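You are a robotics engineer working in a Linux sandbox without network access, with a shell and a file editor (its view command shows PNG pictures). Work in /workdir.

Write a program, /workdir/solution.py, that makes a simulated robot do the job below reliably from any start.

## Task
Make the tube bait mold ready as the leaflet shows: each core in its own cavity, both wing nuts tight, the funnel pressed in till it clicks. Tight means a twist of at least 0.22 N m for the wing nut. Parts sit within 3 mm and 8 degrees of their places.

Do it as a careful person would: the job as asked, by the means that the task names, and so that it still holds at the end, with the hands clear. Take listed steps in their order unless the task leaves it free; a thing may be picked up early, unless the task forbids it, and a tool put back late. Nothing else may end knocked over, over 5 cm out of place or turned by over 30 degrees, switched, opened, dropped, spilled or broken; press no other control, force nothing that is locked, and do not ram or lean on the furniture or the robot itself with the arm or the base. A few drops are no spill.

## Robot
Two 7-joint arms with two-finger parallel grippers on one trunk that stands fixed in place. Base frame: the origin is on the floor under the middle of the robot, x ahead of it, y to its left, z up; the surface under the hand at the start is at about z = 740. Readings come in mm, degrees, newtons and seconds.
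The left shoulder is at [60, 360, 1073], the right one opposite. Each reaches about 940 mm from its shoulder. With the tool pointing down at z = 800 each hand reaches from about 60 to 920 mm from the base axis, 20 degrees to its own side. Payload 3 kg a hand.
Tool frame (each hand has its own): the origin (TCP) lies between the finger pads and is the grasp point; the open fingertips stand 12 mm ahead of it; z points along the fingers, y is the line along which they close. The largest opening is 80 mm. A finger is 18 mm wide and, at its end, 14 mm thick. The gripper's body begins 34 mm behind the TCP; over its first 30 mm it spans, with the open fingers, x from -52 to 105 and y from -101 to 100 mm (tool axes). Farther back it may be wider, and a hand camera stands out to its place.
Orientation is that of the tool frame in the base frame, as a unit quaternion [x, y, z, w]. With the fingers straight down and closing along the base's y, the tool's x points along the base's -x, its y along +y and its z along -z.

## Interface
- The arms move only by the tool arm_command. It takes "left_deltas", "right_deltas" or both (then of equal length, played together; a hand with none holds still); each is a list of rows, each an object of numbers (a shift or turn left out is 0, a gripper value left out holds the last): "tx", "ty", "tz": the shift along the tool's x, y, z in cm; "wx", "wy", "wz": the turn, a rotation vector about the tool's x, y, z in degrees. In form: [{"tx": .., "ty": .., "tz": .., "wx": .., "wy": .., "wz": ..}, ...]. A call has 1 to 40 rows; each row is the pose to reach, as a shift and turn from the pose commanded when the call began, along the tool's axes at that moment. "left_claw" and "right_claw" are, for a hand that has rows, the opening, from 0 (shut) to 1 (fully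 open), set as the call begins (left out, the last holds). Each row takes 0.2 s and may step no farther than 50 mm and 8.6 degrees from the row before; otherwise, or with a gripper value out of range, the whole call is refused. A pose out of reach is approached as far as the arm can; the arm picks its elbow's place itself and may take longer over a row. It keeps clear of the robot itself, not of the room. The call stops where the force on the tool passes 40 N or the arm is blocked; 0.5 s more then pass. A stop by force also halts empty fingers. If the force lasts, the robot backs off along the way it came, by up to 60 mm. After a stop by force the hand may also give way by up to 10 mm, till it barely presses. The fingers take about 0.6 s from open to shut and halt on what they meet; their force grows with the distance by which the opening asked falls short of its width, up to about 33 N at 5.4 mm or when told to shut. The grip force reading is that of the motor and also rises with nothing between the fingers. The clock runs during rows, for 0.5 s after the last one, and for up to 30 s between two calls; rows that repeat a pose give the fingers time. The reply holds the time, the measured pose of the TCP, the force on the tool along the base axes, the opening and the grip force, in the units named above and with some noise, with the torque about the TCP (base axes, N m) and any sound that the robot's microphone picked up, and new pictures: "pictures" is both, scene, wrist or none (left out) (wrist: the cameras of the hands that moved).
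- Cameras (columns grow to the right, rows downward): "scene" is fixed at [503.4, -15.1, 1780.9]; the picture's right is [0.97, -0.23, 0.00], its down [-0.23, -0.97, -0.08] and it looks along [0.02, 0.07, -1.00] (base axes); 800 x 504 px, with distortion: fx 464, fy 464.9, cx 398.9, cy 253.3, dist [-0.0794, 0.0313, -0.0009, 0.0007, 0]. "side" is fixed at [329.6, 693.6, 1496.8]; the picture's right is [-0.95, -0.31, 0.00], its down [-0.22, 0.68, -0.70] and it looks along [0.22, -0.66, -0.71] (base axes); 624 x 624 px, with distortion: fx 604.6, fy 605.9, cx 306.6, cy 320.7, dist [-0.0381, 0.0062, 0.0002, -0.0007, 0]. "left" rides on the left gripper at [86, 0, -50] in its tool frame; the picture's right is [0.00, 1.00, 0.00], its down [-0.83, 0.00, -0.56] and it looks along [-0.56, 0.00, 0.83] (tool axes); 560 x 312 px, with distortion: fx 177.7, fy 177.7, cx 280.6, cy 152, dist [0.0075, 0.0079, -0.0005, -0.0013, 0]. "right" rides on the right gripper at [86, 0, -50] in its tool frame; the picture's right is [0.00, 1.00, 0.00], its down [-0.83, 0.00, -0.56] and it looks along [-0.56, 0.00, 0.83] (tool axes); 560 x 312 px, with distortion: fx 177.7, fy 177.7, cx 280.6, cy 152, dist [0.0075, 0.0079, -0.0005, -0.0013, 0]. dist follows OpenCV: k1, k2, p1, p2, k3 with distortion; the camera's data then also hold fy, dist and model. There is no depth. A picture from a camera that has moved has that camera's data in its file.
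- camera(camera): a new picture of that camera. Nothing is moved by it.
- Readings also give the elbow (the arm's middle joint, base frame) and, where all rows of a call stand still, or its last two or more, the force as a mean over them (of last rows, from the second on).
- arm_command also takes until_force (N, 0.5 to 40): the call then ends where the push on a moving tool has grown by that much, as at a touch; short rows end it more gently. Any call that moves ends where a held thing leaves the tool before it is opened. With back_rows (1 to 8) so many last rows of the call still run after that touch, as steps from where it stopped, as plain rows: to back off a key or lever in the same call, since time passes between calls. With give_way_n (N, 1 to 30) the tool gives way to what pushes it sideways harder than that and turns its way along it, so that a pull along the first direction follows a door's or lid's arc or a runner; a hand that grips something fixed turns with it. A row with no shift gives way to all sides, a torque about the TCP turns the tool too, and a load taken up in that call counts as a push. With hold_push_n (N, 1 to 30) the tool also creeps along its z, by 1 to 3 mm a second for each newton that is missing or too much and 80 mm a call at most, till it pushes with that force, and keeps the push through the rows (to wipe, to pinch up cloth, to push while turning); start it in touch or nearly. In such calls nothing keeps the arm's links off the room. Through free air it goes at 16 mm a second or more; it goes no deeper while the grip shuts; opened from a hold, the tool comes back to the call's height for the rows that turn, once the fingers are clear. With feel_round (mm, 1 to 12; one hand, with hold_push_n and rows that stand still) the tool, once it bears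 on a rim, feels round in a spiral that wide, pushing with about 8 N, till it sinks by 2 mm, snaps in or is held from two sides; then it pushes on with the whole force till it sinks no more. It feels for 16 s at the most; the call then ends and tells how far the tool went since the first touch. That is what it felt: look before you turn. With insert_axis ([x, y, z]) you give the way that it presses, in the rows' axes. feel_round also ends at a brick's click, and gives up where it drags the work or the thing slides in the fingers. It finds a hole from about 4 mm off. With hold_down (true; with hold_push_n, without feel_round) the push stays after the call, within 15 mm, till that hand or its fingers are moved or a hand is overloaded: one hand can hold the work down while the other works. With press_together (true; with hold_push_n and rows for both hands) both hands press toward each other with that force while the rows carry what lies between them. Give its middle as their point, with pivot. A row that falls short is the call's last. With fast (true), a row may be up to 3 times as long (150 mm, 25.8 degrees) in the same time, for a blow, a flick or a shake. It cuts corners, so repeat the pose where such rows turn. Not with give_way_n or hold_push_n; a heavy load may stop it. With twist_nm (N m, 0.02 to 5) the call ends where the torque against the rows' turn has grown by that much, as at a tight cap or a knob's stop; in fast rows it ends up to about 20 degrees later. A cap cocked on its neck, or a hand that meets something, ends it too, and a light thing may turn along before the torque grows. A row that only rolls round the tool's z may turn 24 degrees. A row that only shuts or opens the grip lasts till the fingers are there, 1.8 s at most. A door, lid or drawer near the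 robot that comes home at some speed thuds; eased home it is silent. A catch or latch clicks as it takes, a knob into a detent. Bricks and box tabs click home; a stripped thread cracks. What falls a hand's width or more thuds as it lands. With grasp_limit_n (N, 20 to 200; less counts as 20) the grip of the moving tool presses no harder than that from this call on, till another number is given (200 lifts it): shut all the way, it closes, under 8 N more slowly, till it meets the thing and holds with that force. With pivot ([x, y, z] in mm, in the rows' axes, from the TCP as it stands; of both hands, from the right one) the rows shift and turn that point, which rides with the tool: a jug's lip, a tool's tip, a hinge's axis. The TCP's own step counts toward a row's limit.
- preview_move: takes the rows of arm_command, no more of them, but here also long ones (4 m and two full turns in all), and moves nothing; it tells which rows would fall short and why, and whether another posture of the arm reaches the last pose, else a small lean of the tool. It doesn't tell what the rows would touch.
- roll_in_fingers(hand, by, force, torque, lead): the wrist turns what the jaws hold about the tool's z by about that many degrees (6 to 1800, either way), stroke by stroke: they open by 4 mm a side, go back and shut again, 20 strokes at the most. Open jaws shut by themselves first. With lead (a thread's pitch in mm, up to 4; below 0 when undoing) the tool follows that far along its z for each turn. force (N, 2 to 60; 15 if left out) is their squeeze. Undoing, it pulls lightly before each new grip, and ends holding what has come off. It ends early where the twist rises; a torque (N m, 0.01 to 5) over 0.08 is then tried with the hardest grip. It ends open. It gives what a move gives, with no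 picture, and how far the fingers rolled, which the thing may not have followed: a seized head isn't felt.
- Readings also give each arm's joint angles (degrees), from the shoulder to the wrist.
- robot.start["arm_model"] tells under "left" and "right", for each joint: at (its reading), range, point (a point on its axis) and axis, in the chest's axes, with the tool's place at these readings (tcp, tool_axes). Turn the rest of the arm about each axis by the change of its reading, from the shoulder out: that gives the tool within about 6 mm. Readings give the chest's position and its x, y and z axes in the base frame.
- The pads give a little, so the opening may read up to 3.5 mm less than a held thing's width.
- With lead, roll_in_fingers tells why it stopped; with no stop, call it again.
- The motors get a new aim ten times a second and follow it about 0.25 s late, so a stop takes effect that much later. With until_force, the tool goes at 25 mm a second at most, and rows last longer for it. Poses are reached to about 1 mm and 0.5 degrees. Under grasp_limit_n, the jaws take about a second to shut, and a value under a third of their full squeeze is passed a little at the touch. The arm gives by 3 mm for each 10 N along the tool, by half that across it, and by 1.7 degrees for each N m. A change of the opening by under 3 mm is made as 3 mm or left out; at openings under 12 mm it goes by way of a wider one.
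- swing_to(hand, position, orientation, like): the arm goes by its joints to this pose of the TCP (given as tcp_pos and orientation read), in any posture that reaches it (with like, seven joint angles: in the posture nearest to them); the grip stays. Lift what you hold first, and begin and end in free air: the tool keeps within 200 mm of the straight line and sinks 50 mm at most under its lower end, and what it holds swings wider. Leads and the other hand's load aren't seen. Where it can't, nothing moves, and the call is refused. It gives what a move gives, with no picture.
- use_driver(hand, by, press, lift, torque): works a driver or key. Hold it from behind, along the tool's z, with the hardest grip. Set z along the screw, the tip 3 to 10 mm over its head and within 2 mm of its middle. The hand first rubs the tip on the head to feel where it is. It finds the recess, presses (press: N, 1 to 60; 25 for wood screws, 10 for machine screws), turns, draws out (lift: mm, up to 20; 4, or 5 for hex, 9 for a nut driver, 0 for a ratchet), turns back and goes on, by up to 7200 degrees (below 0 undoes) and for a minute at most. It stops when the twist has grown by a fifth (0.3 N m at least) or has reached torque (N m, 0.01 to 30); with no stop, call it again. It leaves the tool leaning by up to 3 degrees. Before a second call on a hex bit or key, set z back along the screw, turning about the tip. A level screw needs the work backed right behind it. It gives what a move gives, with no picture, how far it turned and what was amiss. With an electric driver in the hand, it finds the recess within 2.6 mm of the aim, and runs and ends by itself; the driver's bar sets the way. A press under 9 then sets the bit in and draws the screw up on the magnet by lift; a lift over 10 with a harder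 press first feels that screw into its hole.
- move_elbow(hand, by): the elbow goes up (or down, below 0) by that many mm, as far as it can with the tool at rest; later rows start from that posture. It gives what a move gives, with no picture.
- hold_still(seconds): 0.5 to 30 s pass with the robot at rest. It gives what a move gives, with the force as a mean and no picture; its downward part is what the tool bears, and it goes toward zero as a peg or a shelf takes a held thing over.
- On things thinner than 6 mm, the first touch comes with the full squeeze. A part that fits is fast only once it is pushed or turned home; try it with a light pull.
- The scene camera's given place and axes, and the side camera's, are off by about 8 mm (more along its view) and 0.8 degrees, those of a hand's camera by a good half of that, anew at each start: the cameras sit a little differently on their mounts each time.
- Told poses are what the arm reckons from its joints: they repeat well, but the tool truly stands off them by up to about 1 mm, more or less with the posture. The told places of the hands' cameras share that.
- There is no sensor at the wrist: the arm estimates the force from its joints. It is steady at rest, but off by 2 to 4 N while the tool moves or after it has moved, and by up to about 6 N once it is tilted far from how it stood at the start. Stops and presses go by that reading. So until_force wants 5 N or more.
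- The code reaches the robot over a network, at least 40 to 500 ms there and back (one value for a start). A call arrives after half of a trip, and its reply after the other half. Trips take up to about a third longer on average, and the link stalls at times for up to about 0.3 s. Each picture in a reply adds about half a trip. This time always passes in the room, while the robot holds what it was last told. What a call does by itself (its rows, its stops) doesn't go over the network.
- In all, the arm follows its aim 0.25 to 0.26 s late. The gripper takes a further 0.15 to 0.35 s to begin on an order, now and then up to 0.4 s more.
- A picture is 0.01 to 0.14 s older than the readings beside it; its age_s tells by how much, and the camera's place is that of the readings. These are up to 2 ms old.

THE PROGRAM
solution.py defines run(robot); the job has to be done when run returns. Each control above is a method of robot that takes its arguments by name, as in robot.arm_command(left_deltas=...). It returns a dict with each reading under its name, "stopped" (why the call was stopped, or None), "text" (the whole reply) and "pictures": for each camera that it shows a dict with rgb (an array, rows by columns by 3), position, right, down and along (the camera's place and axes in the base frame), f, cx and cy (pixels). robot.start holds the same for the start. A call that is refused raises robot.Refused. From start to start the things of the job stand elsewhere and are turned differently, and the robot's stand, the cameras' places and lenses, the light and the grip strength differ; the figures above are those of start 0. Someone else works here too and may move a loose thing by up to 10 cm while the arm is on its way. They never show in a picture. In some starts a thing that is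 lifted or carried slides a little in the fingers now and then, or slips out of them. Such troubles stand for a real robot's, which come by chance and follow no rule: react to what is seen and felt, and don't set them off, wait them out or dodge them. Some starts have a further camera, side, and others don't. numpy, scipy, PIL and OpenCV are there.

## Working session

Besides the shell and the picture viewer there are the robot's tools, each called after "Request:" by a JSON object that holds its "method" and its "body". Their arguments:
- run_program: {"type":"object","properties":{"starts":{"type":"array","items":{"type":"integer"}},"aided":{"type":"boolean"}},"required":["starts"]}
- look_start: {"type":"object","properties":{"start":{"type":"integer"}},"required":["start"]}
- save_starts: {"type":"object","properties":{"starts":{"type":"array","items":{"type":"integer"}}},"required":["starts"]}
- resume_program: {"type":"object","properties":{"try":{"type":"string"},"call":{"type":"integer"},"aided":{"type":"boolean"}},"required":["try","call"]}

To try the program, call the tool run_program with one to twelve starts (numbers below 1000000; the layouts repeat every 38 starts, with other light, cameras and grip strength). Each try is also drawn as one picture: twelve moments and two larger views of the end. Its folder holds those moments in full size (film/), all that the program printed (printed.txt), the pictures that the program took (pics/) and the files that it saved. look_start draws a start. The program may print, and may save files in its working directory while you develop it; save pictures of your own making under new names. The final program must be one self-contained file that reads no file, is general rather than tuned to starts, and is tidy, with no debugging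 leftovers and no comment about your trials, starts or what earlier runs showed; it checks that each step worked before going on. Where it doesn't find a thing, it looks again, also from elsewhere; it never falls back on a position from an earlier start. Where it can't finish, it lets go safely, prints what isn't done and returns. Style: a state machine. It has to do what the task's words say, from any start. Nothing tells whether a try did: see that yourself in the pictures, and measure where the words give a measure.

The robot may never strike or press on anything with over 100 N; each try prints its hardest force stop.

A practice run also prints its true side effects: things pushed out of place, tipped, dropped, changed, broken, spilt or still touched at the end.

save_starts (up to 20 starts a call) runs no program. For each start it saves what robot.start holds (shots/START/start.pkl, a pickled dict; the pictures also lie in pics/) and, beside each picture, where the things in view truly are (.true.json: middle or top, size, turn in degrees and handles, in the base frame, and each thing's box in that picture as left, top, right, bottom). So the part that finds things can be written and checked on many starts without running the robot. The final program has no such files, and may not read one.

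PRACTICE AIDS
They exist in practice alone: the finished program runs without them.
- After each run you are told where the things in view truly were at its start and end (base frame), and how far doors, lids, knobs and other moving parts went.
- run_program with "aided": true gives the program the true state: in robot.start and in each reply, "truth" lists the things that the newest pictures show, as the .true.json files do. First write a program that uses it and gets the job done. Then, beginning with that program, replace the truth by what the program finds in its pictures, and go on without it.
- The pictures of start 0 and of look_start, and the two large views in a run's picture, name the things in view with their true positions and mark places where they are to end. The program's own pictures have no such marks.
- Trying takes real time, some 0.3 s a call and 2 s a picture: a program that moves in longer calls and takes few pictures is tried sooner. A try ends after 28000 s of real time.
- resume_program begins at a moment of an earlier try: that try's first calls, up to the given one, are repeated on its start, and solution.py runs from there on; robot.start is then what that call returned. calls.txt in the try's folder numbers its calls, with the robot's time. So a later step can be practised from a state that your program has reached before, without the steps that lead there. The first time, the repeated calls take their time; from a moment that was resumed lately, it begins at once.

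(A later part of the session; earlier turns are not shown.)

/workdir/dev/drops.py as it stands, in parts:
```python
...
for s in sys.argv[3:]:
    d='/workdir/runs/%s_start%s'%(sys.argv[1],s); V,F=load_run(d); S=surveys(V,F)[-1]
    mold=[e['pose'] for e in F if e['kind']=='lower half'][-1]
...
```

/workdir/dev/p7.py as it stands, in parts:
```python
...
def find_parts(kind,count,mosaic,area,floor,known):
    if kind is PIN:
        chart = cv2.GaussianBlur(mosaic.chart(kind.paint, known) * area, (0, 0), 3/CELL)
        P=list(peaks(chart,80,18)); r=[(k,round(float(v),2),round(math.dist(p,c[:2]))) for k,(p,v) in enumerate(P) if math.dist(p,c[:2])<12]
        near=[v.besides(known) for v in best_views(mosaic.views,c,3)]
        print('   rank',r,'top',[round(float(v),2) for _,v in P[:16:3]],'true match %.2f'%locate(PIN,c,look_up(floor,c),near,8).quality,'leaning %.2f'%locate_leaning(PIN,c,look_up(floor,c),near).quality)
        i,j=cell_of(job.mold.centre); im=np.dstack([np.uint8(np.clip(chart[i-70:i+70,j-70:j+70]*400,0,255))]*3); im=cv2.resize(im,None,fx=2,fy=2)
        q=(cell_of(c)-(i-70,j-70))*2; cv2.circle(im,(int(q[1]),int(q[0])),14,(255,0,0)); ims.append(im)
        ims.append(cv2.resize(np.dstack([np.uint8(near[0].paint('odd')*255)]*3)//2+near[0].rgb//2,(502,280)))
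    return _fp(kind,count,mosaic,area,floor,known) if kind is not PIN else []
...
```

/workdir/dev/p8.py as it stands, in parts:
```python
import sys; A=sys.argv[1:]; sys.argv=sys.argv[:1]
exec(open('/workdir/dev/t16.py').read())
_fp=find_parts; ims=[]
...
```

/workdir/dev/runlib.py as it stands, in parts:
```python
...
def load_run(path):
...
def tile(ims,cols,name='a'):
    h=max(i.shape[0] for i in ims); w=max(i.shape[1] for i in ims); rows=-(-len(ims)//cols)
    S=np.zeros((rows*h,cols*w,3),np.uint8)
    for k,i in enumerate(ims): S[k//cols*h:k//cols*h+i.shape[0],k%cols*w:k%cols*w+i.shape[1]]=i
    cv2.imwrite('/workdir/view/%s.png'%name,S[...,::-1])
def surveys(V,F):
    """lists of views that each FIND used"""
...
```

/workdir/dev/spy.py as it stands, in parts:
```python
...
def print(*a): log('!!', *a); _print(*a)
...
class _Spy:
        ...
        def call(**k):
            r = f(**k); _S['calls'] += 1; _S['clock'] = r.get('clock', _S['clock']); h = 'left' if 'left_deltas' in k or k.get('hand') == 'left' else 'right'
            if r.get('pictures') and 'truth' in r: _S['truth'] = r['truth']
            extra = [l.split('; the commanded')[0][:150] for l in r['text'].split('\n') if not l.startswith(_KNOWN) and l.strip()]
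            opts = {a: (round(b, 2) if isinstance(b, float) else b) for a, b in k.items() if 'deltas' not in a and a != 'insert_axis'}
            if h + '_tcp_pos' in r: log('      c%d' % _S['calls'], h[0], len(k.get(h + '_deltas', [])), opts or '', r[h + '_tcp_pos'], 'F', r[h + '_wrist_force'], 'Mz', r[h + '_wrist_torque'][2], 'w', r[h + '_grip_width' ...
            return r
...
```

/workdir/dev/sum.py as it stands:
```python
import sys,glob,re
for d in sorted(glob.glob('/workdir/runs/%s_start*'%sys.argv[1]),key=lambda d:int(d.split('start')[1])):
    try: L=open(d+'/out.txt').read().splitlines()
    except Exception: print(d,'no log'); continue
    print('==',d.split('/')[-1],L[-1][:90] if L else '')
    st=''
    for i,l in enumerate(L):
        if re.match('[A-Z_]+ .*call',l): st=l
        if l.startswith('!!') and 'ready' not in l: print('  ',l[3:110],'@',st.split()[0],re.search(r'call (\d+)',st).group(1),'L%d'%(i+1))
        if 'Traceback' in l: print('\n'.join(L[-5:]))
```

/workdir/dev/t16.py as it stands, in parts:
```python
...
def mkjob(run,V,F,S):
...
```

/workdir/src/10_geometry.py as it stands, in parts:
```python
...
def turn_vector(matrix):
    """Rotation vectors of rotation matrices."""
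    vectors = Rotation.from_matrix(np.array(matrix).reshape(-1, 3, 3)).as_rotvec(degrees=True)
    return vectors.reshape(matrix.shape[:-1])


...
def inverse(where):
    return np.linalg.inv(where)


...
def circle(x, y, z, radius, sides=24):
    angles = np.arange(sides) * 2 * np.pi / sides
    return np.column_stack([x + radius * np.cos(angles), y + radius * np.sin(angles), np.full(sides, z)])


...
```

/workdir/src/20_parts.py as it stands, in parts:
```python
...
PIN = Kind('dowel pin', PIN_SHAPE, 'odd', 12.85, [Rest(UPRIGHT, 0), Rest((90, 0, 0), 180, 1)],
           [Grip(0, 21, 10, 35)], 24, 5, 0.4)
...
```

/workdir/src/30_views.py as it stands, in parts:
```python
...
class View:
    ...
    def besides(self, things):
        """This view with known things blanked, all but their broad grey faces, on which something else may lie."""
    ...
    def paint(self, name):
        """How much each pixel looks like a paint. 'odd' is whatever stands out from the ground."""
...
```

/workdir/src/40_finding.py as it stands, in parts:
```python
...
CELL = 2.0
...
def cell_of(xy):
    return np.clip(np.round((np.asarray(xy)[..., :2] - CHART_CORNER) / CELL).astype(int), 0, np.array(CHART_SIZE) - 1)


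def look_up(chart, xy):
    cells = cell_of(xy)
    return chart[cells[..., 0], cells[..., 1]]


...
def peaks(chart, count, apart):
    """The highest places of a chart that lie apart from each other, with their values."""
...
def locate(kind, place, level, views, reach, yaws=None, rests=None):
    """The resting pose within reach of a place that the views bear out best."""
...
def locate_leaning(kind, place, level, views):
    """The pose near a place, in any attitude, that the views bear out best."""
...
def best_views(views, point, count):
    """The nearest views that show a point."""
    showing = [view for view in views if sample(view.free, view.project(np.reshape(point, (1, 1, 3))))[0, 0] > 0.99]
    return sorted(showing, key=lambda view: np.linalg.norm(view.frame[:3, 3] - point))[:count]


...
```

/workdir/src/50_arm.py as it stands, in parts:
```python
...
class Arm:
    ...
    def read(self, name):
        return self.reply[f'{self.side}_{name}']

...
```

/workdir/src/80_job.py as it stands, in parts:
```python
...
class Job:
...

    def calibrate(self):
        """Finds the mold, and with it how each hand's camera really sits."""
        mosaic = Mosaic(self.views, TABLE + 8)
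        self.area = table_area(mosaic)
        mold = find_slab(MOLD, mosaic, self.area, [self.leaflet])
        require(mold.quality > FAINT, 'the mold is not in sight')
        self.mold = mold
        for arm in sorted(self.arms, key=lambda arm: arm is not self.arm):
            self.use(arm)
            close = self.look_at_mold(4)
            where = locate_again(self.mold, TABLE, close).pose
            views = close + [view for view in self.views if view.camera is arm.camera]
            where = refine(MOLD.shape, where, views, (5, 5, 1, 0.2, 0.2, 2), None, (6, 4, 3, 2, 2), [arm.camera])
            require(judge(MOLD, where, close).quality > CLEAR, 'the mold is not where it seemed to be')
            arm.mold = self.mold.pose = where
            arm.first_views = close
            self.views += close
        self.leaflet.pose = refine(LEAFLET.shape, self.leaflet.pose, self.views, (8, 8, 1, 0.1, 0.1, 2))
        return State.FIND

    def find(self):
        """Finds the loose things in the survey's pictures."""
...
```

Request:
{"method": "run_program", "body": {"starts": [18,19,21,22,23,24,25,26], "aided": true}}

```text
start 18: the program ran to its end; ended at 1660 s after 618 calls; force stops 0; side effects: none; picture: runs/022_start18/film.png
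truly, at the start (base frame, mm): mold core middle [470.0, -15.0, 751.0], turned -64.0 degrees; mold core middle [797.0, 196.0, 751.0], turned 80.0 degrees; mold core middle [753.0, -50.0, 751.0], turned 134.0 degrees; mold core middle [737.0, 63.0, 751.0], turned -21.0 degrees; dowel pin middle [825.0, -37.0, 753.0], turned -90.0 degrees; dowel pin middle [446.0, -374.0, 753.0], turned -114.0 degrees; upper mold half middle [507.0, -245.0, 763.0], turned 168.0 degrees; wing nut middle [545.0, 133.0, 748.0], turned 178.0 degrees; wing nut middle [533.0, -356.0, 748.0], turned -42.0 degrees; sprue funnel middle [758.0, -150.0, 751.0], turned 95.0 degrees; pin rack middle [715.0, -280.0, 748.0], turned -90.0 degrees; mold leaflet middle [946.0, -32.0, 873.0], turned -89.0 degrees
truly, at the end (base frame, mm): mold core middle [601.0, 22.0, 771.0], turned -90.0 degrees; mold core middle [603.0, -6.0, 771.0], turned -91.0 degrees; mold core middle [606.0, -34.0, 771.0], turned -92.0 degrees; mold core middle [608.0, -62.0, 771.0], turned -90.0 degrees; dowel pin middle [650.0, 48.0, 770.0], turned -45.0 degrees; dowel pin middle [649.0, -125.0, 751.0], turned -37.0 degrees; upper mold half middle [507.0, -245.0, 763.0], turned 168.0 degrees; wing nut middle [545.0, 133.0, 748.0], turned 178.0 degrees; wing nut middle [533.0, -356.0, 748.0], turned -42.0 degrees; sprue funnel middle [758.0, -150.0, 751.0], turned 95.0 degrees
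green core: it is not where it was seen
second dowel pin: injected drop
second dowel pin: it is not where it was seen
second dowel pin: the fingers did not get hold of it as planned
second dowel pin: it is no longer where it was
second dowel pin: it is not where it was seen
second dowel pin: there is no way to take it
Not done: second dowel pin, upper half, first wing nut, second wing nut, funnel.

start 19: the program ran to its end; ended at 1531 s after 520 calls; force stops 0; side effects: none; picture: runs/022_start19/film.png
truly, at the start (base frame, mm): mold core middle [751.0, 231.0, 751.0], turned 40.0 degrees; mold core middle [803.0, 403.0, 751.0], turned -35.0 degrees; mold core middle [675.0, 269.0, 751.0], turned -85.0 degrees; mold core middle [863.0, 167.0, 751.0], turned -57.0 degrees; dowel pin middle [796.0, -346.0, 753.0], turned -122.0 degrees; dowel pin middle [627.0, 6.0, 753.0], turned -56.0 degrees; upper mold half middle [730.0, -247.0, 763.0], turned -23.0 degrees; wing nut middle [688.0, 165.0, 748.0], turned -2.0 degrees; wing nut middle [658.0, 102.0, 748.0], turned -168.0 degrees; sprue funnel middle [907.0, -369.0, 751.0], turned -64.0 degrees; pin rack middle [865.0, -230.0, 748.0], turned -90.0 degrees
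truly, at the end (base frame, mm): mold core middle [751.0, 72.0, 771.0], turned -90.0 degrees; mold core middle [753.0, 44.0, 771.0], turned -91.0 degrees; mold core middle [756.0, 16.0, 771.0], turned -90.0 degrees; mold core middle [758.0, -12.0, 771.0], turned -91.0 degrees; dowel pin middle [800.0, 98.0, 770.0], turned -62.0 degrees; dowel pin middle [1000.0, 118.0, 745.0], turned 4.0 degrees; upper mold half middle [730.0, -247.0, 763.0], turned -23.0 degrees; wing nut middle [688.0, 165.0, 748.0], turned -2.0 degrees; wing nut middle [658.0, 102.0, 748.0], turned -168.0 degrees; sprue funnel middle [907.0, -369.0, 751.0], turned -64.0 degrees
red core: it is not where it was seen
first dowel pin: injected drop
second dowel pin: there is no way to take it
second dowel pin: it is not where it was seen
second dowel pin: there is no way to take it
second dowel pin: there is no way to take it
second dowel pin: it is not where it was seen
second dowel pin: there is no way to take it
Not done: second dowel pin, upper half, first wing nut, second wing nut, funnel.

start 21: the program ran to its end; ended at 4172 s after 1530 calls; force stops 0; side effects: none; picture: runs/022_start21/film.png
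truly, at the start (base frame, mm): mold core middle [733.0, 211.0, 751.0], turned -2.0 degrees; mold core middle [731.0, 6.0, 751.0], turned 77.0 degrees; mold core middle [740.0, -96.0, 751.0], turned -144.0 degrees; mold core middle [520.0, 77.0, 751.0], turned 131.0 degrees; dowel pin middle [616.0, 137.0, 753.0], turned -125.0 degrees; dowel pin middle [693.0, -140.0, 753.0], turned 45.0 degrees; upper mold half middle [473.0, -334.0, 763.0], turned 82.0 degrees; wing nut middle [568.0, -270.0, 748.0], turned -11.0 degrees; wing nut middle [502.0, -88.0, 748.0], turned 57.0 degrees; sprue funnel middle [777.0, -288.0, 751.0], turned 117.0 degrees; pin rack middle [715.0, -280.0, 748.0], turned -90.0 degrees
truly, at the end (base frame, mm): mold core middle [601.0, 22.0, 771.0], turned -90.0 degrees; mold core middle [603.0, -5.0, 771.0], turned -89.0 degrees; mold core middle [606.0, -34.0, 771.0], turned -90.0 degrees; mold core middle [609.0, -61.0, 771.0], turned -89.0 degrees; dowel pin middle [650.0, 48.0, 770.0], turned 166.0 degrees; dowel pin middle [650.0, -88.0, 770.0], turned -123.0 degrees; upper mold half middle [620.0, -20.0, 791.0], turned -90.0 degrees; wing nut middle [614.0, 48.0, 795.0], turned -8.0 degrees; wing nut middle [614.0, -88.0, 795.0], turned -26.0 degrees; sprue funnel middle [654.0, -20.0, 791.0], turned 105.0 degrees
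yellow core: it has slipped
yellow core: it has slipped
blue core: it has slipped
blue core: it has slipped
blue core: the fingers met something on their way down
blue core: it has slipped
first dowel pin: injected drop
second dowel pin: there is no way to take it
second dowel pin: injected drop
upper half: injected drop
second wing nut: injected drop
second wing nut: it has slipped
funnel: injected drop
The mold is ready.

start 22: the program ran to its end; ended at 1860 s after 676 calls; force stops 0; side effects: none; picture: runs/022_start22/film.png
truly, at the start (base frame, mm): mold core middle [788.0, 123.0, 751.0], turned 114.0 degrees; mold core middle [813.0, 174.0, 751.0], turned 91.0 degrees; mold core middle [683.0, 151.0, 751.0], turned 27.0 degrees; mold core middle [680.0, 326.0, 751.0], turned 74.0 degrees; dowel pin middle [628.0, 89.0, 753.0], turned -93.0 degrees; dowel pin middle [607.0, -335.0, 753.0], turned -4.0 degrees; upper mold half middle [646.0, -188.0, 763.0], turned 173.0 degrees; wing nut middle [575.0, -287.0, 748.0], turned 145.0 degrees; wing nut middle [684.0, -287.0, 748.0], turned -41.0 degrees; sprue funnel middle [614.0, -418.0, 751.0], turned -125.0 degrees
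truly, at the end (base frame, mm): mold core middle [701.0, 22.0, 771.0], turned -90.0 degrees; mold core middle [704.0, -6.0, 771.0], turned -91.0 degrees; mold core middle [706.0, -34.0, 771.0], turned -90.0 degrees; mold core middle [708.0, -62.0, 771.0], turned -90.0 degrees; dowel pin middle [750.0, 48.0, 770.0], turned -44.0 degrees; dowel pin middle [749.0, -123.0, 745.0], turned 74.0 degrees; upper mold half middle [646.0, -188.0, 763.0], turned 173.0 degrees; wing nut middle [575.0, -287.0, 748.0], turned 145.0 degrees; wing nut middle [684.0, -287.0, 748.0], turned -41.0 degrees; sprue funnel middle [614.0, -418.0, 751.0], turned -125.0 degrees
first dowel pin: injected drop
first dowel pin: it has slipped
second dowel pin: injected drop
second dowel pin: there is no way to take it
second dowel pin: the fingers did not get hold of it as planned
second dowel pin: it is not where it was seen
second dowel pin: there is no way to take it
second dowel pin: it is not where it was seen
Not done: second dowel pin, upper half, first wing nut, second wing nut, funnel.

start 23: the program ran to its end; ended at 3302 s after 1318 calls; force stops 0; side effects: none; picture: runs/022_start23/film.png
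truly, at the start (base frame, mm): mold core middle [772.0, 199.0, 751.0], turned 99.0 degrees; mold core middle [621.0, 134.0, 751.0], turned -151.0 degrees; mold core middle [520.0, -64.0, 751.0], turned 148.0 degrees; mold core middle [516.0, 269.0, 751.0], turned 165.0 degrees; dowel pin middle [547.0, 15.0, 753.0], turned 134.0 degrees; dowel pin middle [579.0, -159.0, 753.0], turned 119.0 degrees; upper mold half middle [539.0, -401.0, 763.0], turned 84.0 degrees; wing nut middle [754.0, -106.0, 748.0], turned 29.0 degrees; wing nut middle [508.0, 86.0, 748.0], turned -93.0 degrees; sprue funnel middle [851.0, -253.0, 751.0], turned 136.0 degrees; pin rack middle [765.0, -280.0, 748.0], turned -90.0 degrees
truly, at the end (base frame, mm): mold core middle [651.0, 22.0, 771.0], turned -91.0 degrees; mold core middle [653.0, -6.0, 771.0], turned -91.0 degrees; mold core middle [656.0, -34.0, 771.0], turned -91.0 degrees; mold core middle [658.0, -62.0, 771.0], turned -91.0 degrees; dowel pin middle [700.0, 48.0, 770.0], turned -56.0 degrees; dowel pin middle [700.0, -88.0, 770.0], turned -124.0 degrees; upper mold half middle [670.0, -20.0, 791.0], turned -90.0 degrees; wing nut middle [664.0, -88.0, 795.0], turned -71.0 degrees; wing nut middle [664.0, 48.0, 795.0], turned -61.0 degrees; sprue funnel middle [704.0, -20.0, 791.0], turned -104.0 degrees
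first dowel pin: injected drop
first dowel pin: it has slipped
second dowel pin: the fingers did not get hold of it as planned
second dowel pin: there is no way to take it
second dowel pin: injected drop
upper half: injected drop
second wing nut: it is not in sight
second wing nut: it has slipped
second wing nut: it has slipped
funnel: injected drop
funnel: it has slipped
The mold is ready.

start 24: the program ran to its end; ended at 3612 s after 1349 calls; force stops 0; side effects: none; picture: runs/022_start24/film.png
truly, at the start (base frame, mm): mold core middle [656.0, 181.0, 751.0], turned 157.0 degrees; mold core middle [770.0, 303.0, 751.0], turned -130.0 degrees; mold core middle [479.0, 336.0, 751.0], turned -17.0 degrees; mold core middle [473.0, 250.0, 751.0], turned 149.0 degrees; dowel pin middle [518.0, -198.0, 753.0], turned 105.0 degrees; dowel pin middle [762.0, -375.0, 753.0], turned -29.0 degrees; upper mold half middle [495.0, -66.0, 763.0], turned 109.0 degrees; wing nut middle [613.0, -160.0, 748.0], turned -70.0 degrees; wing nut middle [465.0, -231.0, 748.0], turned -60.0 degrees; sprue funnel middle [731.0, -108.0, 751.0], turned 42.0 degrees; pin rack middle [715.0, -230.0, 748.0], turned -90.0 degrees
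truly, at the end (base frame, mm): mold core middle [601.0, 72.0, 771.0], turned -91.0 degrees; mold core middle [603.0, 44.0, 771.0], turned -90.0 degrees; mold core middle [606.0, 16.0, 771.0], turned -90.0 degrees; mold core middle [609.0, -12.0, 771.0], turned -89.0 degrees; dowel pin middle [650.0, 98.0, 770.0], turned -12.0 degrees; dowel pin middle [650.0, -38.0, 770.0], turned 164.0 degrees; upper mold half middle [620.0, 30.0, 791.0], turned -90.0 degrees; wing nut middle [531.0, -180.0, 751.0], turned -19.0 degrees; wing nut middle [614.0, 98.0, 795.0], turned -174.0 degrees; sprue funnel middle [731.0, -108.0, 751.0], turned 42.0 degrees
first dowel pin: injected drop
second dowel pin: injected drop
first wing nut: it has slipped
first wing nut: it has slipped
first wing nut: injected drop
first wing nut: the fingers did not get hold of it as planned
second wing nut: it has been moved often and is no nearer to its seat
second wing nut: it has been moved often and is no nearer to its seat
second wing nut: it has been moved often and is no nearer to its seat
second wing nut: it has been moved often and is no nearer to its seat
second wing nut: it has been moved often and is no nearer to its seat
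second wing nut: it is not in sight
Not done: second wing nut, funnel.

start 25: the program ran to its end; ended at 3685 s after 1381 calls; force stops 0; side effects: none; picture: runs/022_start25/film.png
truly, at the start (base frame, mm): mold core middle [455.0, -35.0, 751.0], turned 44.0 degrees; mold core middle [732.0, 183.0, 751.0], turned -153.0 degrees; mold core middle [748.0, -47.0, 751.0], turned 62.0 degrees; mold core middle [586.0, 239.0, 751.0], turned -22.0 degrees; dowel pin middle [500.0, 98.0, 753.0], turned 68.0 degrees; dowel pin middle [479.0, -345.0, 753.0], turned 168.0 degrees; upper mold half middle [587.0, -242.0, 763.0], turned -89.0 degrees; wing nut middle [578.0, -408.0, 748.0], turned 115.0 degrees; wing nut middle [485.0, -151.0, 748.0], turned -145.0 degrees; sprue funnel middle [709.0, -146.0, 751.0], turned -126.0 degrees; pin rack middle [715.0, -280.0, 748.0], turned -90.0 degrees
truly, at the end (base frame, mm): mold core middle [601.0, 22.0, 771.0], turned -90.0 degrees; mold core middle [604.0, -6.0, 771.0], turned -91.0 degrees; mold core middle [606.0, -34.0, 771.0], turned -90.0 degrees; mold core middle [608.0, -62.0, 771.0], turned -90.0 degrees; dowel pin middle [650.0, 48.0, 770.0], turned -56.0 degrees; dowel pin middle [650.0, -88.0, 770.0], turned -124.0 degrees; upper mold half middle [620.0, -20.0, 791.0], turned -90.0 degrees; wing nut middle [614.0, -88.0, 795.0], turned 156.0 degrees; wing nut middle [614.0, 48.0, 795.0], turned -2.0 degrees; sprue funnel middle [654.0, -20.0, 791.0], turned 5.0 degrees
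yellow core: it has slipped
yellow core: it has slipped
yellow core: it has slipped
first dowel pin: injected drop
second dowel pin: injected drop
upper half: injected drop
first wing nut: injected drop
second wing nut: injected drop
second wing nut: it is not where it was seen
funnel: injected drop
The mold is ready.

start 26: the program ran to its end; ended at 1685 s after 611 calls; force stops 0; side effects: none; picture: runs/022_start26/film.png
truly, at the start (base frame, mm): mold core middle [566.0, -82.0, 751.0], turned 100.0 degrees; mold core middle [609.0, 307.0, 751.0], turned 41.0 degrees; mold core middle [778.0, 205.0, 751.0], turned 16.0 degrees; mold core middle [702.0, 264.0, 751.0], turned -91.0 degrees; dowel pin middle [820.0, -122.0, 753.0], turned -110.0 degrees; dowel pin middle [667.0, -76.0, 753.0], turned -3.0 degrees; upper mold half middle [624.0, -235.0, 763.0], turned 124.0 degrees; wing nut middle [591.0, 120.0, 748.0], turned 132.0 degrees; wing nut middle [806.0, -53.0, 748.0], turned -150.0 degrees; sprue funnel middle [748.0, -356.0, 751.0], turned -101.0 degrees; pin rack middle [815.0, -230.0, 748.0], turned -90.0 degrees
truly, at the end (base frame, mm): mold core middle [701.0, 72.0, 771.0], turned -90.0 degrees; mold core middle [704.0, 44.0, 771.0], turned -90.0 degrees; mold core middle [706.0, 16.0, 771.0], turned -90.0 degrees; mold core middle [709.0, -12.0, 771.0], turned -90.0 degrees; dowel pin middle [820.0, -122.0, 753.0], turned -110.0 degrees; dowel pin middle [750.0, 98.0, 770.0], turned -83.0 degrees; upper mold half middle [624.0, -235.0, 763.0], turned 124.0 degrees; wing nut middle [591.0, 120.0, 748.0], turned 132.0 degrees; wing nut middle [806.0, -53.0, 748.0], turned -150.0 degrees; sprue funnel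 middle [748.0, -356.0, 751.0], turned -101.0 degrees
yellow core: it has slipped
first dowel pin: injected drop
second dowel pin: there is no way to take it
second dowel pin: there is no way to take it
second dowel pin: it is not where it was seen
second dowel pin: it is not where it was seen
second dowel pin: it is not where it was seen
second dowel pin: there is no way to take it
Not done: second dowel pin, upper half, first wing nut, second wing nut, funnel.
```

```bash
cd /workdir && cat > dev/h.sh <<'EOF'
# h.sh RUN from to PATTERN : high-level log
awk -v a=$2 -v b=$3 'NR>=a && NR<=b {print NR": "$0}' /workdir/runs/$1/out.txt | grep -v "^[0-9]*:       c\|:     pic\|: SURVEY\|: FIND\|: RECOVER\|: CHOOSE\|: INSPECT\|slab\|   mold\|   lid " | grep -E "${4:-.}" | sed -e 's/  */ /g; s/ \[call.*//; s/dowel //g' | cut -c1-${5:-165}
EOF
python3 dev/sum.py 022 | grep -A12 "start26"; sh dev/h.sh 022_start26 600 1300 "pin|plan" | tail -42
```

```text
== 022_start26 END [call 611 clock 1685 real 2014 pics 209]
   yellow core: it has slipped @ CARRY 114 L200
   first dowel pin: injected drop @ CARRY 243 L448
   second dowel pin: there is no way to take it @ INSPECT 313 L582
   second dowel pin: there is no way to take it @ INSPECT 367 L673
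   second dowel pin: it is not where it was seen @ INSPECT 421 L772
   second dowel pin: it is not where it was seen @ INSPECT 482 L870
   second dowel pin: it is not where it was seen @ INSPECT 539 L965
   second dowel pin: there is no way to take it @ INSPECT 596 L1057
   Not done: second dowel pin, upper half, first wing nut, second wing nut, funnel. @ LEAVE 610 L1065
659: found pin q0.44 [ 775.3 -272. 779.9] yaw 3 tilt 98 | off [ -44.7 -150. 26.9] yaw -110 tilt 0 [108, 106, 107]
661: plan right cost 2.5 seats w 10 pick [ 774.5 -257.1 784. ] lean [-46.6 -3.4] [ 9.1 -34. ]
671: again pin q0.60 [ 797.3 -292.3 743.8] yaw 4 tilt 99 | off [ -22.7 -170.3 -9.2] yaw -110 tilt 0 [121, 122]
672: plan NONE
673: !! second pin: there is no way to take it
751: found pin q0.42 [ 889.3 -142.3 744.9] yaw 170 tilt 90 | off [ 69.3 -20.3 -8.1] yaw -110 tilt 0 [129, 126, 127]
753: plan right cost 9.1 to [580. -10. 744.9] loose w 27 pick [ 885.2 -142.7 755.8] lean [ 3.4 -35.8] [-29.3 -20.9]
771: again pin q0.36 [ 884.4 -140.3 744.9] yaw 18 tilt 90 | off [ 64.4 -18.3 -8.1] yaw -110 tilt 0 [142, 143, 144]
772: !! second pin: it is not where it was seen
850: found pin q0.40 [ 902.3 -220.7 744.9] yaw 30 tilt 90 | off [ 82.3 -98.7 -8.1] yaw -110 tilt 0 [151, 152, 148]
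852: plan right cost 8.3 to [580. -50. 744.9] loose w 27 pick [ 898.4 -221.8 755.8] lean [ 9.3 -34.8] [-34.8 -9.3]
869: again pin q0.33 [ 909.8 -221.5 745.2] yaw 178 tilt 90 | off [ 89.8 -99.5 -7.8] yaw -110 tilt 0 [164, 165, 166]
870: !! second pin: it is not where it was seen
944: found pin q0.37 [ 885.8 -120.7 744.9] yaw -180 tilt 90 | off [65.8 1.3 -8.1] yaw -110 tilt 0 [169, 172, 179]
946: plan right cost 11.3 to [580. -40. 744.9] loose w 26 pick [ 881.3 -120.7 756.2] lean [ 0.1 -36. ] [-0.1 36. ]
964: again pin q0.38 [ 886.6 -128.8 744.2] yaw 4 tilt 90 | off [66.6 -6.8 -8.8] yaw -110 tilt 0 [185, 186, 187]
965: !! second pin: it is not where it was seen
1038: found pin q0.37 [ 552.6 -194.3 751.9] yaw -151 tilt 121 | off [-267.4 -72.3 -1.1] yaw -110 tilt 0 [191, 192, 189]
1040: plan NONE
1055: again pin q0.66 [ 557.3 -191.6 747.9] yaw -6 tilt 31 | off [-262.7 -69.6 -5.1] yaw -110 tilt 0 [206, 207, 208]
1056: plan NONE
1057: !! second pin: there is no way to take it
1063: LEAVE second pin
1065: !! Not done: second pin, upper half, first wing nut, second wing nut, funnel.
```

```bash
cd /workdir && sh dev/h.sh 022_start26 1 600 "found|sighted.*pin|again pin" | grep -v core; cat > dev/p9.py <<'EOF'
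import sys; A=sys.argv[1:]; sys.argv=sys.argv[:1]
exec(open('/workdir/dev/t16.py').read())
_fp=find_parts; ims=[]
def find_parts(kind,count,mosaic,area,floor,known):
    if kind is not PIN: return _fp(kind,count,mosaic,area,floor,known)
    chart = cv2.GaussianBlur(mosaic.chart(kind.paint, known) * area, (0, 0), 3/CELL)
    P=list(peaks(chart,80,18)); r=[(k,round(float(v),2),round(math.dist(p,c[:2]))) for k,(p,v) in enumerate(P) if math.dist(p,c[:2])<12]
    near=[v.besides(known) for v in best_views(mosaic.views,c,3)]
    print('   rank',r,'top',[round(float(v),2) for _,v in P[:16:3]],'true match %.2f'%locate(PIN,c,look_up(floor,c),near,8).quality,'leaning %.2f'%locate_leaning(PIN,c,look_up(floor,c),near).quality)
    im=np.dstack([np.uint8(np.clip(chart*300,0,255))]*3); q=cell_of(c); cv2.circle(im,(int(q[1]),int(q[0])),10,(255,0,0)); ims.append(im[130:442,170:680].copy())
    ims.append(np.dstack([np.uint8(near[0].paint('odd')*255)]*3)//2+near[0].rgb//2)
    return []
for a in A:
    b,s,k,x,y=a.split(':'); run='/workdir/runs/%s_start%s'%(b,s); V,F=load_run(run); SS=surveys(V,F); S=SS[int(k)]; job=mkjob(run,V,F,S)
    for v in S[-4:]:
        for o in SS[0]:
            if int(k) and o.camera is v.camera and np.abs(o.tool-v.tool).max()<2 and o.e['state']=='calibrate': v.earlier=o; print('earlier',(inverse(o.tool)@v.tool)[:3,3],turn_vector(o.tool[:3,:3].T@v.tool[:3,:3]))
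    c=np.array(min([u['centre'] for v in S for u in v.truth if u['name']=='dowel pin'],key=lambda p:math.dist(p[:2],(float(x),float(y)))))
    print(a,c); job.find()
tile(ims,2)
EOF
python3 dev/p9.py 022:26:0:820:-122 022:26:3:820:-122 022:18:-1:649:-125
```

```text
124: found upper half q0.90 [ 624. -234.2 763.4] yaw 124 tilt 0 | off [-0. 0.8 0.4] yaw 124 tilt 0 [10, 7, 9]
129: found funnel q0.93 [ 749. -355.7 749.9] yaw 169 tilt 73 | off [ 1. 0.3 -1.1] yaw -101 tilt 73 [12, 13, 9]
130: found wing nut q0.70 [590. 120. 748.1] yaw 132 tilt 90 | off [-1. 0. 0.1] yaw 132 tilt 90 [28, 24, 26]
131: found wing nut q0.69 [806.7 -54. 748.5] yaw -150 tilt 90 | off [ 0.7 -1. 0.5] yaw -150 tilt 90 [26, 24, 23]
132: found pin q1.00 [667.2 -75.8 753.4] yaw 4 tilt 0 | off [0.2 0.2 0.4] yaw -3 tilt 0 [21, 25, 27]
133: found pin q0.63 [ 819.3 -122. 752.9] yaw 0 tilt 0 | off [-0.7 -0. -0.1] yaw -110 tilt 0 [23, 28, 13]
275: found upper half q0.92 [ 624.1 -234.3 763.7] yaw 124 tilt 0 | off [0.1 0.7 0.7] yaw 124 tilt 0 [47, 45, 46]
279: found funnel q1.03 [ 748.5 -355.9 749.9] yaw 167 tilt 73 | off [ 0.5 0.1 -1.1] yaw -101 tilt 73 [49, 50, 47]
280: found wing nut q0.82 [806.3 -54.6 748. ] yaw -147 tilt 90 | off [ 0.3 -1.6 0. ] yaw -150 tilt 90 [54, 52, 53]
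281: found wing nut q0.76 [590.2 120.1 747.9] yaw 132 tilt 90 | off [-0.8 0.1 -0.1] yaw 132 tilt 90 [48, 54, 37]
282: found pin q0.92 [667.3 -75.2 753.8] yaw 12 tilt 1 | off [0.3 0.8 0.8] yaw -3 tilt 0 [52, 54, 53]
283: found pin q0.76 [ 819.3 -121.5 753. ] yaw -0 tilt 0 | off [-0.7 0.5 0. ] yaw -110 tilt 0 [54, 50, 52]
522: sighted NO d[ 0.2 -0.2 -0. ] pin q0.21 [749.7 97.3 770.3] yaw -90 tilt 1 | off [ 58.7 122.3 -10.7] yaw 21 tilt 0 [92, 93, 94]
526: found upper half q0.92 [ 624.2 -234.3 763.3] yaw 124 tilt 0 | off [0.2 0.7 0.3] yaw 124 tilt 0 [87, 84, 86]
527: found funnel q0.96 [ 749. -355.7 749.8] yaw 168 tilt 73 | off [ 1. 0.3 -1.2] yaw -101 tilt 73 [89, 90, 86]
528: found wing nut q0.74 [806.2 -53.9 748.7] yaw -151 tilt 90 | off [ 0.2 -0.9 0.7] yaw -150 tilt 90 [94, 93, 91]
529: found wing nut q0.66 [590.2 120.3 747.9] yaw 133 tilt 90 | off [-0.8 0.3 -0.1] yaw 132 tilt 90 [94, 88, 93]
530: found pin q0.61 [690.9 -25. 781.9] yaw 0 tilt 0 | off [-0.1 -0. 0.9] yaw 21 tilt 0 [94, 91, 80]
531: found pin q0.42 [ 793. -253.5 744.9] yaw 0 tilt 90 | off [ -27. -131.5 -8.1] yaw -110 tilt 0 [90, 87, 89]
567: sighted yes d[0.1 0.2 0.1] pin q0.87 [749.8 98. 770.1] yaw -90 tilt 1 | off [-0.2 -0. 0.1] yaw -83 tilt 0 [99]
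022:26:0:820:-122 [ 820. -122.  753.]
   rank [(2, 0.74, 0)] top [0.83, 0.73, 0.66, 0.64, 0.61, 0.6] true match 0.63 leaning 0.31
earlier [-0.07  0.39 -0.2 ] [-0.26  0.22 -0.  ]
earlier [ 0.1  -0.28  0.3 ] [ 0.04 -0.23  0.  ]
earlier [ 0.22 -0.45  0.2 ] [ 0.16 -0.01  0.16]
022:26:3:820:-122 [ 820. -122.  753.]
   rank [(18, 0.48, 0)] top [0.72, 0.56, 0.56, 0.51, 0.5, 0.49] true match 0.68 leaning 0.29
earlier [-0.2 -0.3  0.2] [ 0.23 -0.12  0.11]
earlier [ 0.49 -1.81  0.21] [-0.34 -0.08 80.32]
earlier [ 1.58 -1.21  0.1 ] [ -0.03   0.   160.42]
earlier [ 1.9   0.69 -0.09] [  0.62   0.39 -80.44]
earlier [-0.13  0.43 -0.1 ] [-0.15  0.18 -0.24]
earlier [-0.74 -1.44 -0.2 ] [-0.28  0.38 79.87]
earlier [ 1.13 -0.88  0.3 ] [ -0.19  -0.05 140.04]
earlier [ 1.49 -1.11  0.5 ] [   0.24    0.13 -160.2 ]
earlier [ 1.57 -0.28  0.5 ] [  0.12  -0.44 -79.99]
earlier [0.26 0.12 0.4 ] [ 0.11 -0.02  0.11]
earlier [0.28 0.75 0.9 ] [ 0.46  0.04 60.28]
earlier [ 1.49  0.34 -0.6 ] [  -0.19    0.06 -140.02]
earlier [-0.38  0.14 -0.7 ] [ -0.47   0.02 -59.91]
earlier [-0.05  0.22 -0.2 ] [-0.11 -0.04  0.25]
022:18:-1:649:-125 [ 649. -125.  751.]
   rank [(8, 0.73, 1)] top [0.86, 0.77, 0.75, 0.73, 0.69, 0.68] true match 0.33 leaning 0.29
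```

View /workdir/view/a.png

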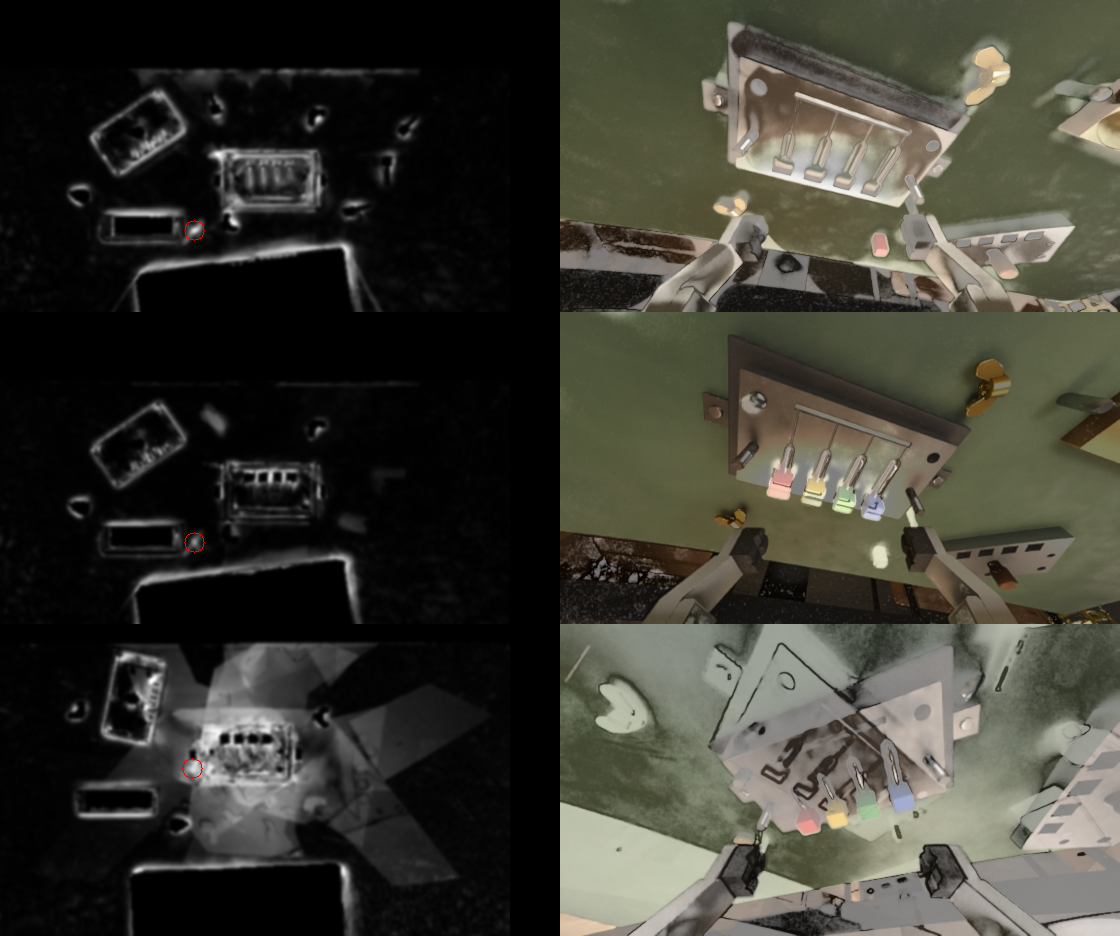

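```bash
cd /workdir && sh dev/h.sh 022_start24 1500 2400 "nut|plan|CARRY" | grep -v "^[0-9]*: PICK\|CARRY\|SET_DOWN" | sed -n '1,70p' | cut -c1-150
```

```text
1505: judge wing nut q0.63 [ 520. -180.1 749.9] yaw -96 tilt 177 [212]
1515: plan left cost 1.5 to [ 510. -190. 752.2] loose w 15 pick [ 519.6 -180.1 757.7] lean [-0. -0.] [-0. -0.]
1524: again wing nut q0.79 [ 520.6 -179.3 750. ] yaw -100 tilt 178 | off [ 0.6 -0.3 -1. ] yaw -100 tilt 180 [213, 214]
1525: plan left cost 1.5 to [ 530. -180. 752.1] loose w 15 pick [ 520.2 -179.4 756.5] lean [-0. -0.] [-0. -0.]
1531: judge wing nut q0.71 [ 520.4 -179. 750. ] yaw -101 tilt 178 | off [ 0.4 0. -1. ] yaw -100 tilt 180 [215]
1541: plan left cost 1.5 to [ 510. -190. 752.1] loose w 15 pick [ 529.7 -179.9 757.6] lean [-0. -0.] [-0. -0.]
1550: again wing nut q0.87 [ 529.4 -181. 749.3] yaw -107 tilt 179 | off [-0.6 0. -1.7] yaw -108 tilt 180 [216, 217]
1551: plan left cost 1.5 to [ 530. -190. 752.2] loose w 15 pick [ 529.3 -180.9 755.8] lean [-0. 0.] [-0. 0.]
1557: judge wing nut q0.73 [ 529.3 -181.2 749.3] yaw -107 tilt 179 | off [-0.7 -0.2 -1.7] yaw -108 tilt 180 [218]
1567: plan left cost 1.5 to [ 530. -190. 752.2] loose w 15 pick [ 529.9 -190. 757.7] lean [-0. 0.] [-0. 0.]
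1576: again wing nut q0.85 [ 530.8 -190.5 749.4] yaw -105 tilt 179 | off [-0.2 -0.5 -1.6] yaw -105 tilt 180 [219, 220]
1577: plan left cost 1.5 to [ 530. -190. 752.4] loose w 15 pick [ 530.8 -190.5 755.9] lean [-0. 0.] [-0. 0.]
1583: judge wing nut q0.67 [ 530.7 -190.6 749.4] yaw -105 tilt 179 | off [-0.3 -0.6 -1.6] yaw -105 tilt 180 [221]
1593: plan left cost 1.5 to [ 530. -180. 752.4] loose w 15 pick [ 530. -190. 757.9] lean [-0. 0.] [-0. 0.]
1602: again wing nut q0.79 [ 529.3 -190.1 749.6] yaw -103 tilt 180 | off [-0.7 -0.1 -1.4] yaw -105 tilt 180 [222, 223]
1603: plan left cost 1.5 to [ 530. -190. 752.1] loose w 15 pick [ 529.4 -190.1 756.1] lean [-0. 0.] [-0. 0.]
1609: judge wing nut q0.68 [ 529.4 -190.1 749.6] yaw -103 tilt 180 | off [-0.6 -0.1 -1.4] yaw -105 tilt 180 [224]
1620: plan left cost 1.5 to [ 510. -180. 752.1] loose w 15 pick [ 530. -190. 757.6] lean [-0. 0.] [-0. 0.]
1629: again wing nut q0.71 [ 527.7 -190.4 751.8] yaw 93 tilt 165 | off [-2.3 -0.4 0.8] yaw -76 tilt 180 [225, 226]
1630: plan left cost 1.7 to [ 520. -190. 753.] loose w 17 pick [ 529.2 -190. 758.3] lean [-0. 0.] [-0. 0.]
1636: judge wing nut q0.74 [ 528.5 -189.5 751.7] yaw 93 tilt 165 | off [-1.5 0.5 0.7] yaw -76 tilt 180 [227]
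1646: plan left cost 1.7 to [ 520. -190. 753.] loose w 17 pick [ 521.2 -189.6 758.5] lean [-0. 0.] [-0. 0.]
1655: again wing nut q0.75 [ 521.1 -190.8 750.6] yaw 101 tilt 171 [228, 229]
1656: plan left cost 1.6 to [ 530. -180. 752.2] loose w 16 pick [ 522. -190.4 757.1] lean [ 0. -0.] [ 0. -0.]
1662: judge wing nut q0.84 [ 520.9 -190.9 750.6] yaw 101 tilt 171 [230]
1672: plan left cost 1.6 to [ 520. -180. 752.2] loose w 16 pick [ 530.9 -179.8 757.7] lean [ 0. -0.] [ 0. -0.]
1681: again wing nut q0.90 [ 530.6 -179.9 749.7] yaw 102 tilt 179 [231, 232]
1682: plan left cost 1.5 to [ 530. -180. 752.1] loose w 15 pick [ 530.5 -180. 756.2] lean [0. 0.] [0. 0.]
1688: judge wing nut q0.83 [ 530.9 -179.8 749.7] yaw 102 tilt 179 [233]
1699: plan left cost 1.5 to [ 530. -180. 752.1] loose w 15 pick [ 529.9 -180.1 757.6] lean [0. 0.] [0. 0.]
1708: again wing nut q0.83 [ 530.8 -180.7 749.3] yaw 131 tilt 180 | off [-0.2 -0.7 -1.7] yaw -49 tilt 180 [234, 235]
1709: plan left cost 1.5 to [ 530. -180. 752.1] loose w 15 pick [ 530.8 -180.7 755.8] lean [0. 0.] [0. 0.]
1715: judge wing nut q0.86 [ 531.3 -180.6 749.3] yaw 131 tilt 180 | off [ 0.3 -0.6 -1.7] yaw -49 tilt 180 [236]
1725: plan left cost 1.5 to [ 530. -180. 752.1] loose w 15 pick [ 530. -180. 757.6] lean [0. 0.] [0. 0.]
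1734: again wing nut q0.87 [ 529.9 -180.1 749.6] yaw 135 tilt 180 | off [-0.1 -0.1 -1.4] yaw -44 tilt 180 [237, 238]
1735: plan left cost 1.5 to [ 530. -180. 752.1] loose w 15 pick [ 529.9 -180.1 756.1] lean [0. 0.] [0. 0.]
1741: judge wing nut q0.81 [ 529.7 -180.5 749.6] yaw 134 tilt 179 | off [-0.3 -0.5 -1.4] yaw -44 tilt 180 [239]
1753: plan left cost 1.5 to [ 530. -180. 752.1] loose w 15 pick [ 530. -180. 757.6] lean [0. 0.] [0. 0.]
1762: again wing nut q0.82 [ 530.5 -180.2 750.1] yaw 161 tilt 179 | off [-0.5 -0.2 -0.9] yaw -19 tilt 180 [240, 241]
1763: plan left cost 1.5 to [ 530. -180. 752.1] loose w 15 pick [ 530.5 -180.3 756.6] lean [-0. 0.] [-0. 0.]
1765: !! second wing nut: it has been moved often and is no nearer to its seat
1829: sighted NO d[-0.7 -0.4 -6.4] wing nut q0.04 [613. -38.3 794.8] yaw -35 tilt 1 | off [ -1. -136.3 -0.2] yaw -174 tilt 0 [255, 256, 257]
1832: found wing nut q0.31 [ 531.3 -178.8 751. ] yaw 166 tilt 0 | off [0.3 1.2 0. ] yaw -19 tilt 180 [252, 249, 250]
1834: plan right cost 0.5 seats w 15 pick [ 531.3 -178.8 754. ] lean [-0. 0.] [ 0.1 -0.1]
1846: again wing nut q0.77 [ 530.4 -180. 753. ] yaw -20 tilt 178 | off [-0.6 0. 2. ] yaw -19 tilt 180 [258, 259]
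1847: plan right cost 1.6 to [ 530. -180. 752.4] loose w 15 pick [ 530.4 -179.7 759.5] lean [ 0. -0.] [0. 0.]
1849: !! second wing nut: it has been moved often and is no nearer to its seat
1918: sighted NO d[-0.5 -0.2 -5.4] wing nut q0.01 [613.4 -38.1 795.7] yaw -2 tilt 0 | off [ -0.6 -136.1 0.7] yaw -174 tilt 0 [274, 275, 276]
1921: found wing nut q0.38 [ 529.5 -179.9 751. ] yaw 164 tilt 0 | off [-1.5 0.1 -0. ] yaw -19 tilt 180 [264, 274, 261]
1923: plan right cost 0.3 seats w 15 pick [ 529.5 -179.9 754. ] lean [-0. 0.] [ 0.1 -0.1]
1938: again wing nut q0.82 [ 530.5 -180.2 753.3] yaw -19 tilt 177 | off [-0.5 -0.2 2.3] yaw -19 tilt 180 [277, 278, 279]
1939: plan right cost 1.5 to [ 500. -180. 752.5] loose w 15 pick [ 530.5 -179.7 759.8] lean [ 0. -0.] [0. 0.]
1941: !! second wing nut: it has been moved often and is no nearer to its seat
2006: sighted NO d[-0.1 -0.5 -5.7] wing nut q0.08 [613.7 -38.4 795.4] yaw -62 tilt 0 | off [ -0.3 -136.4 0.4] yaw -174 tilt 0 [294, 295, 296]
2009: found wing nut q0.43 [ 531.4 -180.5 750.9] yaw 159 tilt 0 | off [ 0.4 -0.5 -0.1] yaw -19 tilt 180 [284, 281, 296]
2011: plan left cost 1.3 seats w 15 pick [ 531.4 -180.5 753.9] lean [-0. 0.] [ 0.1 -0.1]
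2022: again wing nut q0.85 [ 530.5 -180.5 749.6] yaw -19 tilt 179 | off [-0.5 -0.5 -1.4] yaw -19 tilt 180 [297, 298, 299]
2023: plan left cost 1.6 to [ 520. -180. 752.3] loose w 15 pick [ 530.4 -180.6 756.1] lean [0. 0.] [-0. -0.]
2025: !! second wing nut: it has been moved often and is no nearer to its seat
2092: sighted NO d[ 0.1 -0.6 -5.5] wing nut q0.08 [614. -38.5 795.6] yaw -62 tilt 0 | off [ -0. -136.5 0.6] yaw -174 tilt 0 [314, 315, 316]
2095: found wing nut q0.34 [ 524.3 -170.2 747.7] yaw 141 tilt 90 | off [-6.7 9.8 -3.3] yaw -19 tilt 180 [311, 308, 316]
2097: plan right cost 5.4 to [ 530. -180. 750.] w 39 pick [ 528.1 -165.4 756.2] lean [-35. 28.3] [22.5 39. ]
2113: again wing nut q0.82 [ 530.6 -179.7 753. ] yaw -17 tilt 179 | off [-0.4 0.3 2. ] yaw -19 tilt 180 [317, 318, 319]
2114: plan right cost 1.9 to [ 510. -180. 752.3] loose w 15 pick [ 528.5 -178.3 761. ] lean [0. 0.] [-0. -0.]
2116: !! second wing nut: it has been moved often and is no nearer to its seat
2186: sighted NO d[-0.7 0.6 -6.1] wing nut q0.06 [613.3 -37.3 794.9] yaw 1 tilt 0 | off [ -0.7 -135.3 -0.1] yaw -174 tilt 0 [334, 335, 336]
2190: !! second wing nut: it is not in sight
2198: LEAVE second wing nut
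2200: !! Not done: second wing nut, funnel.
```

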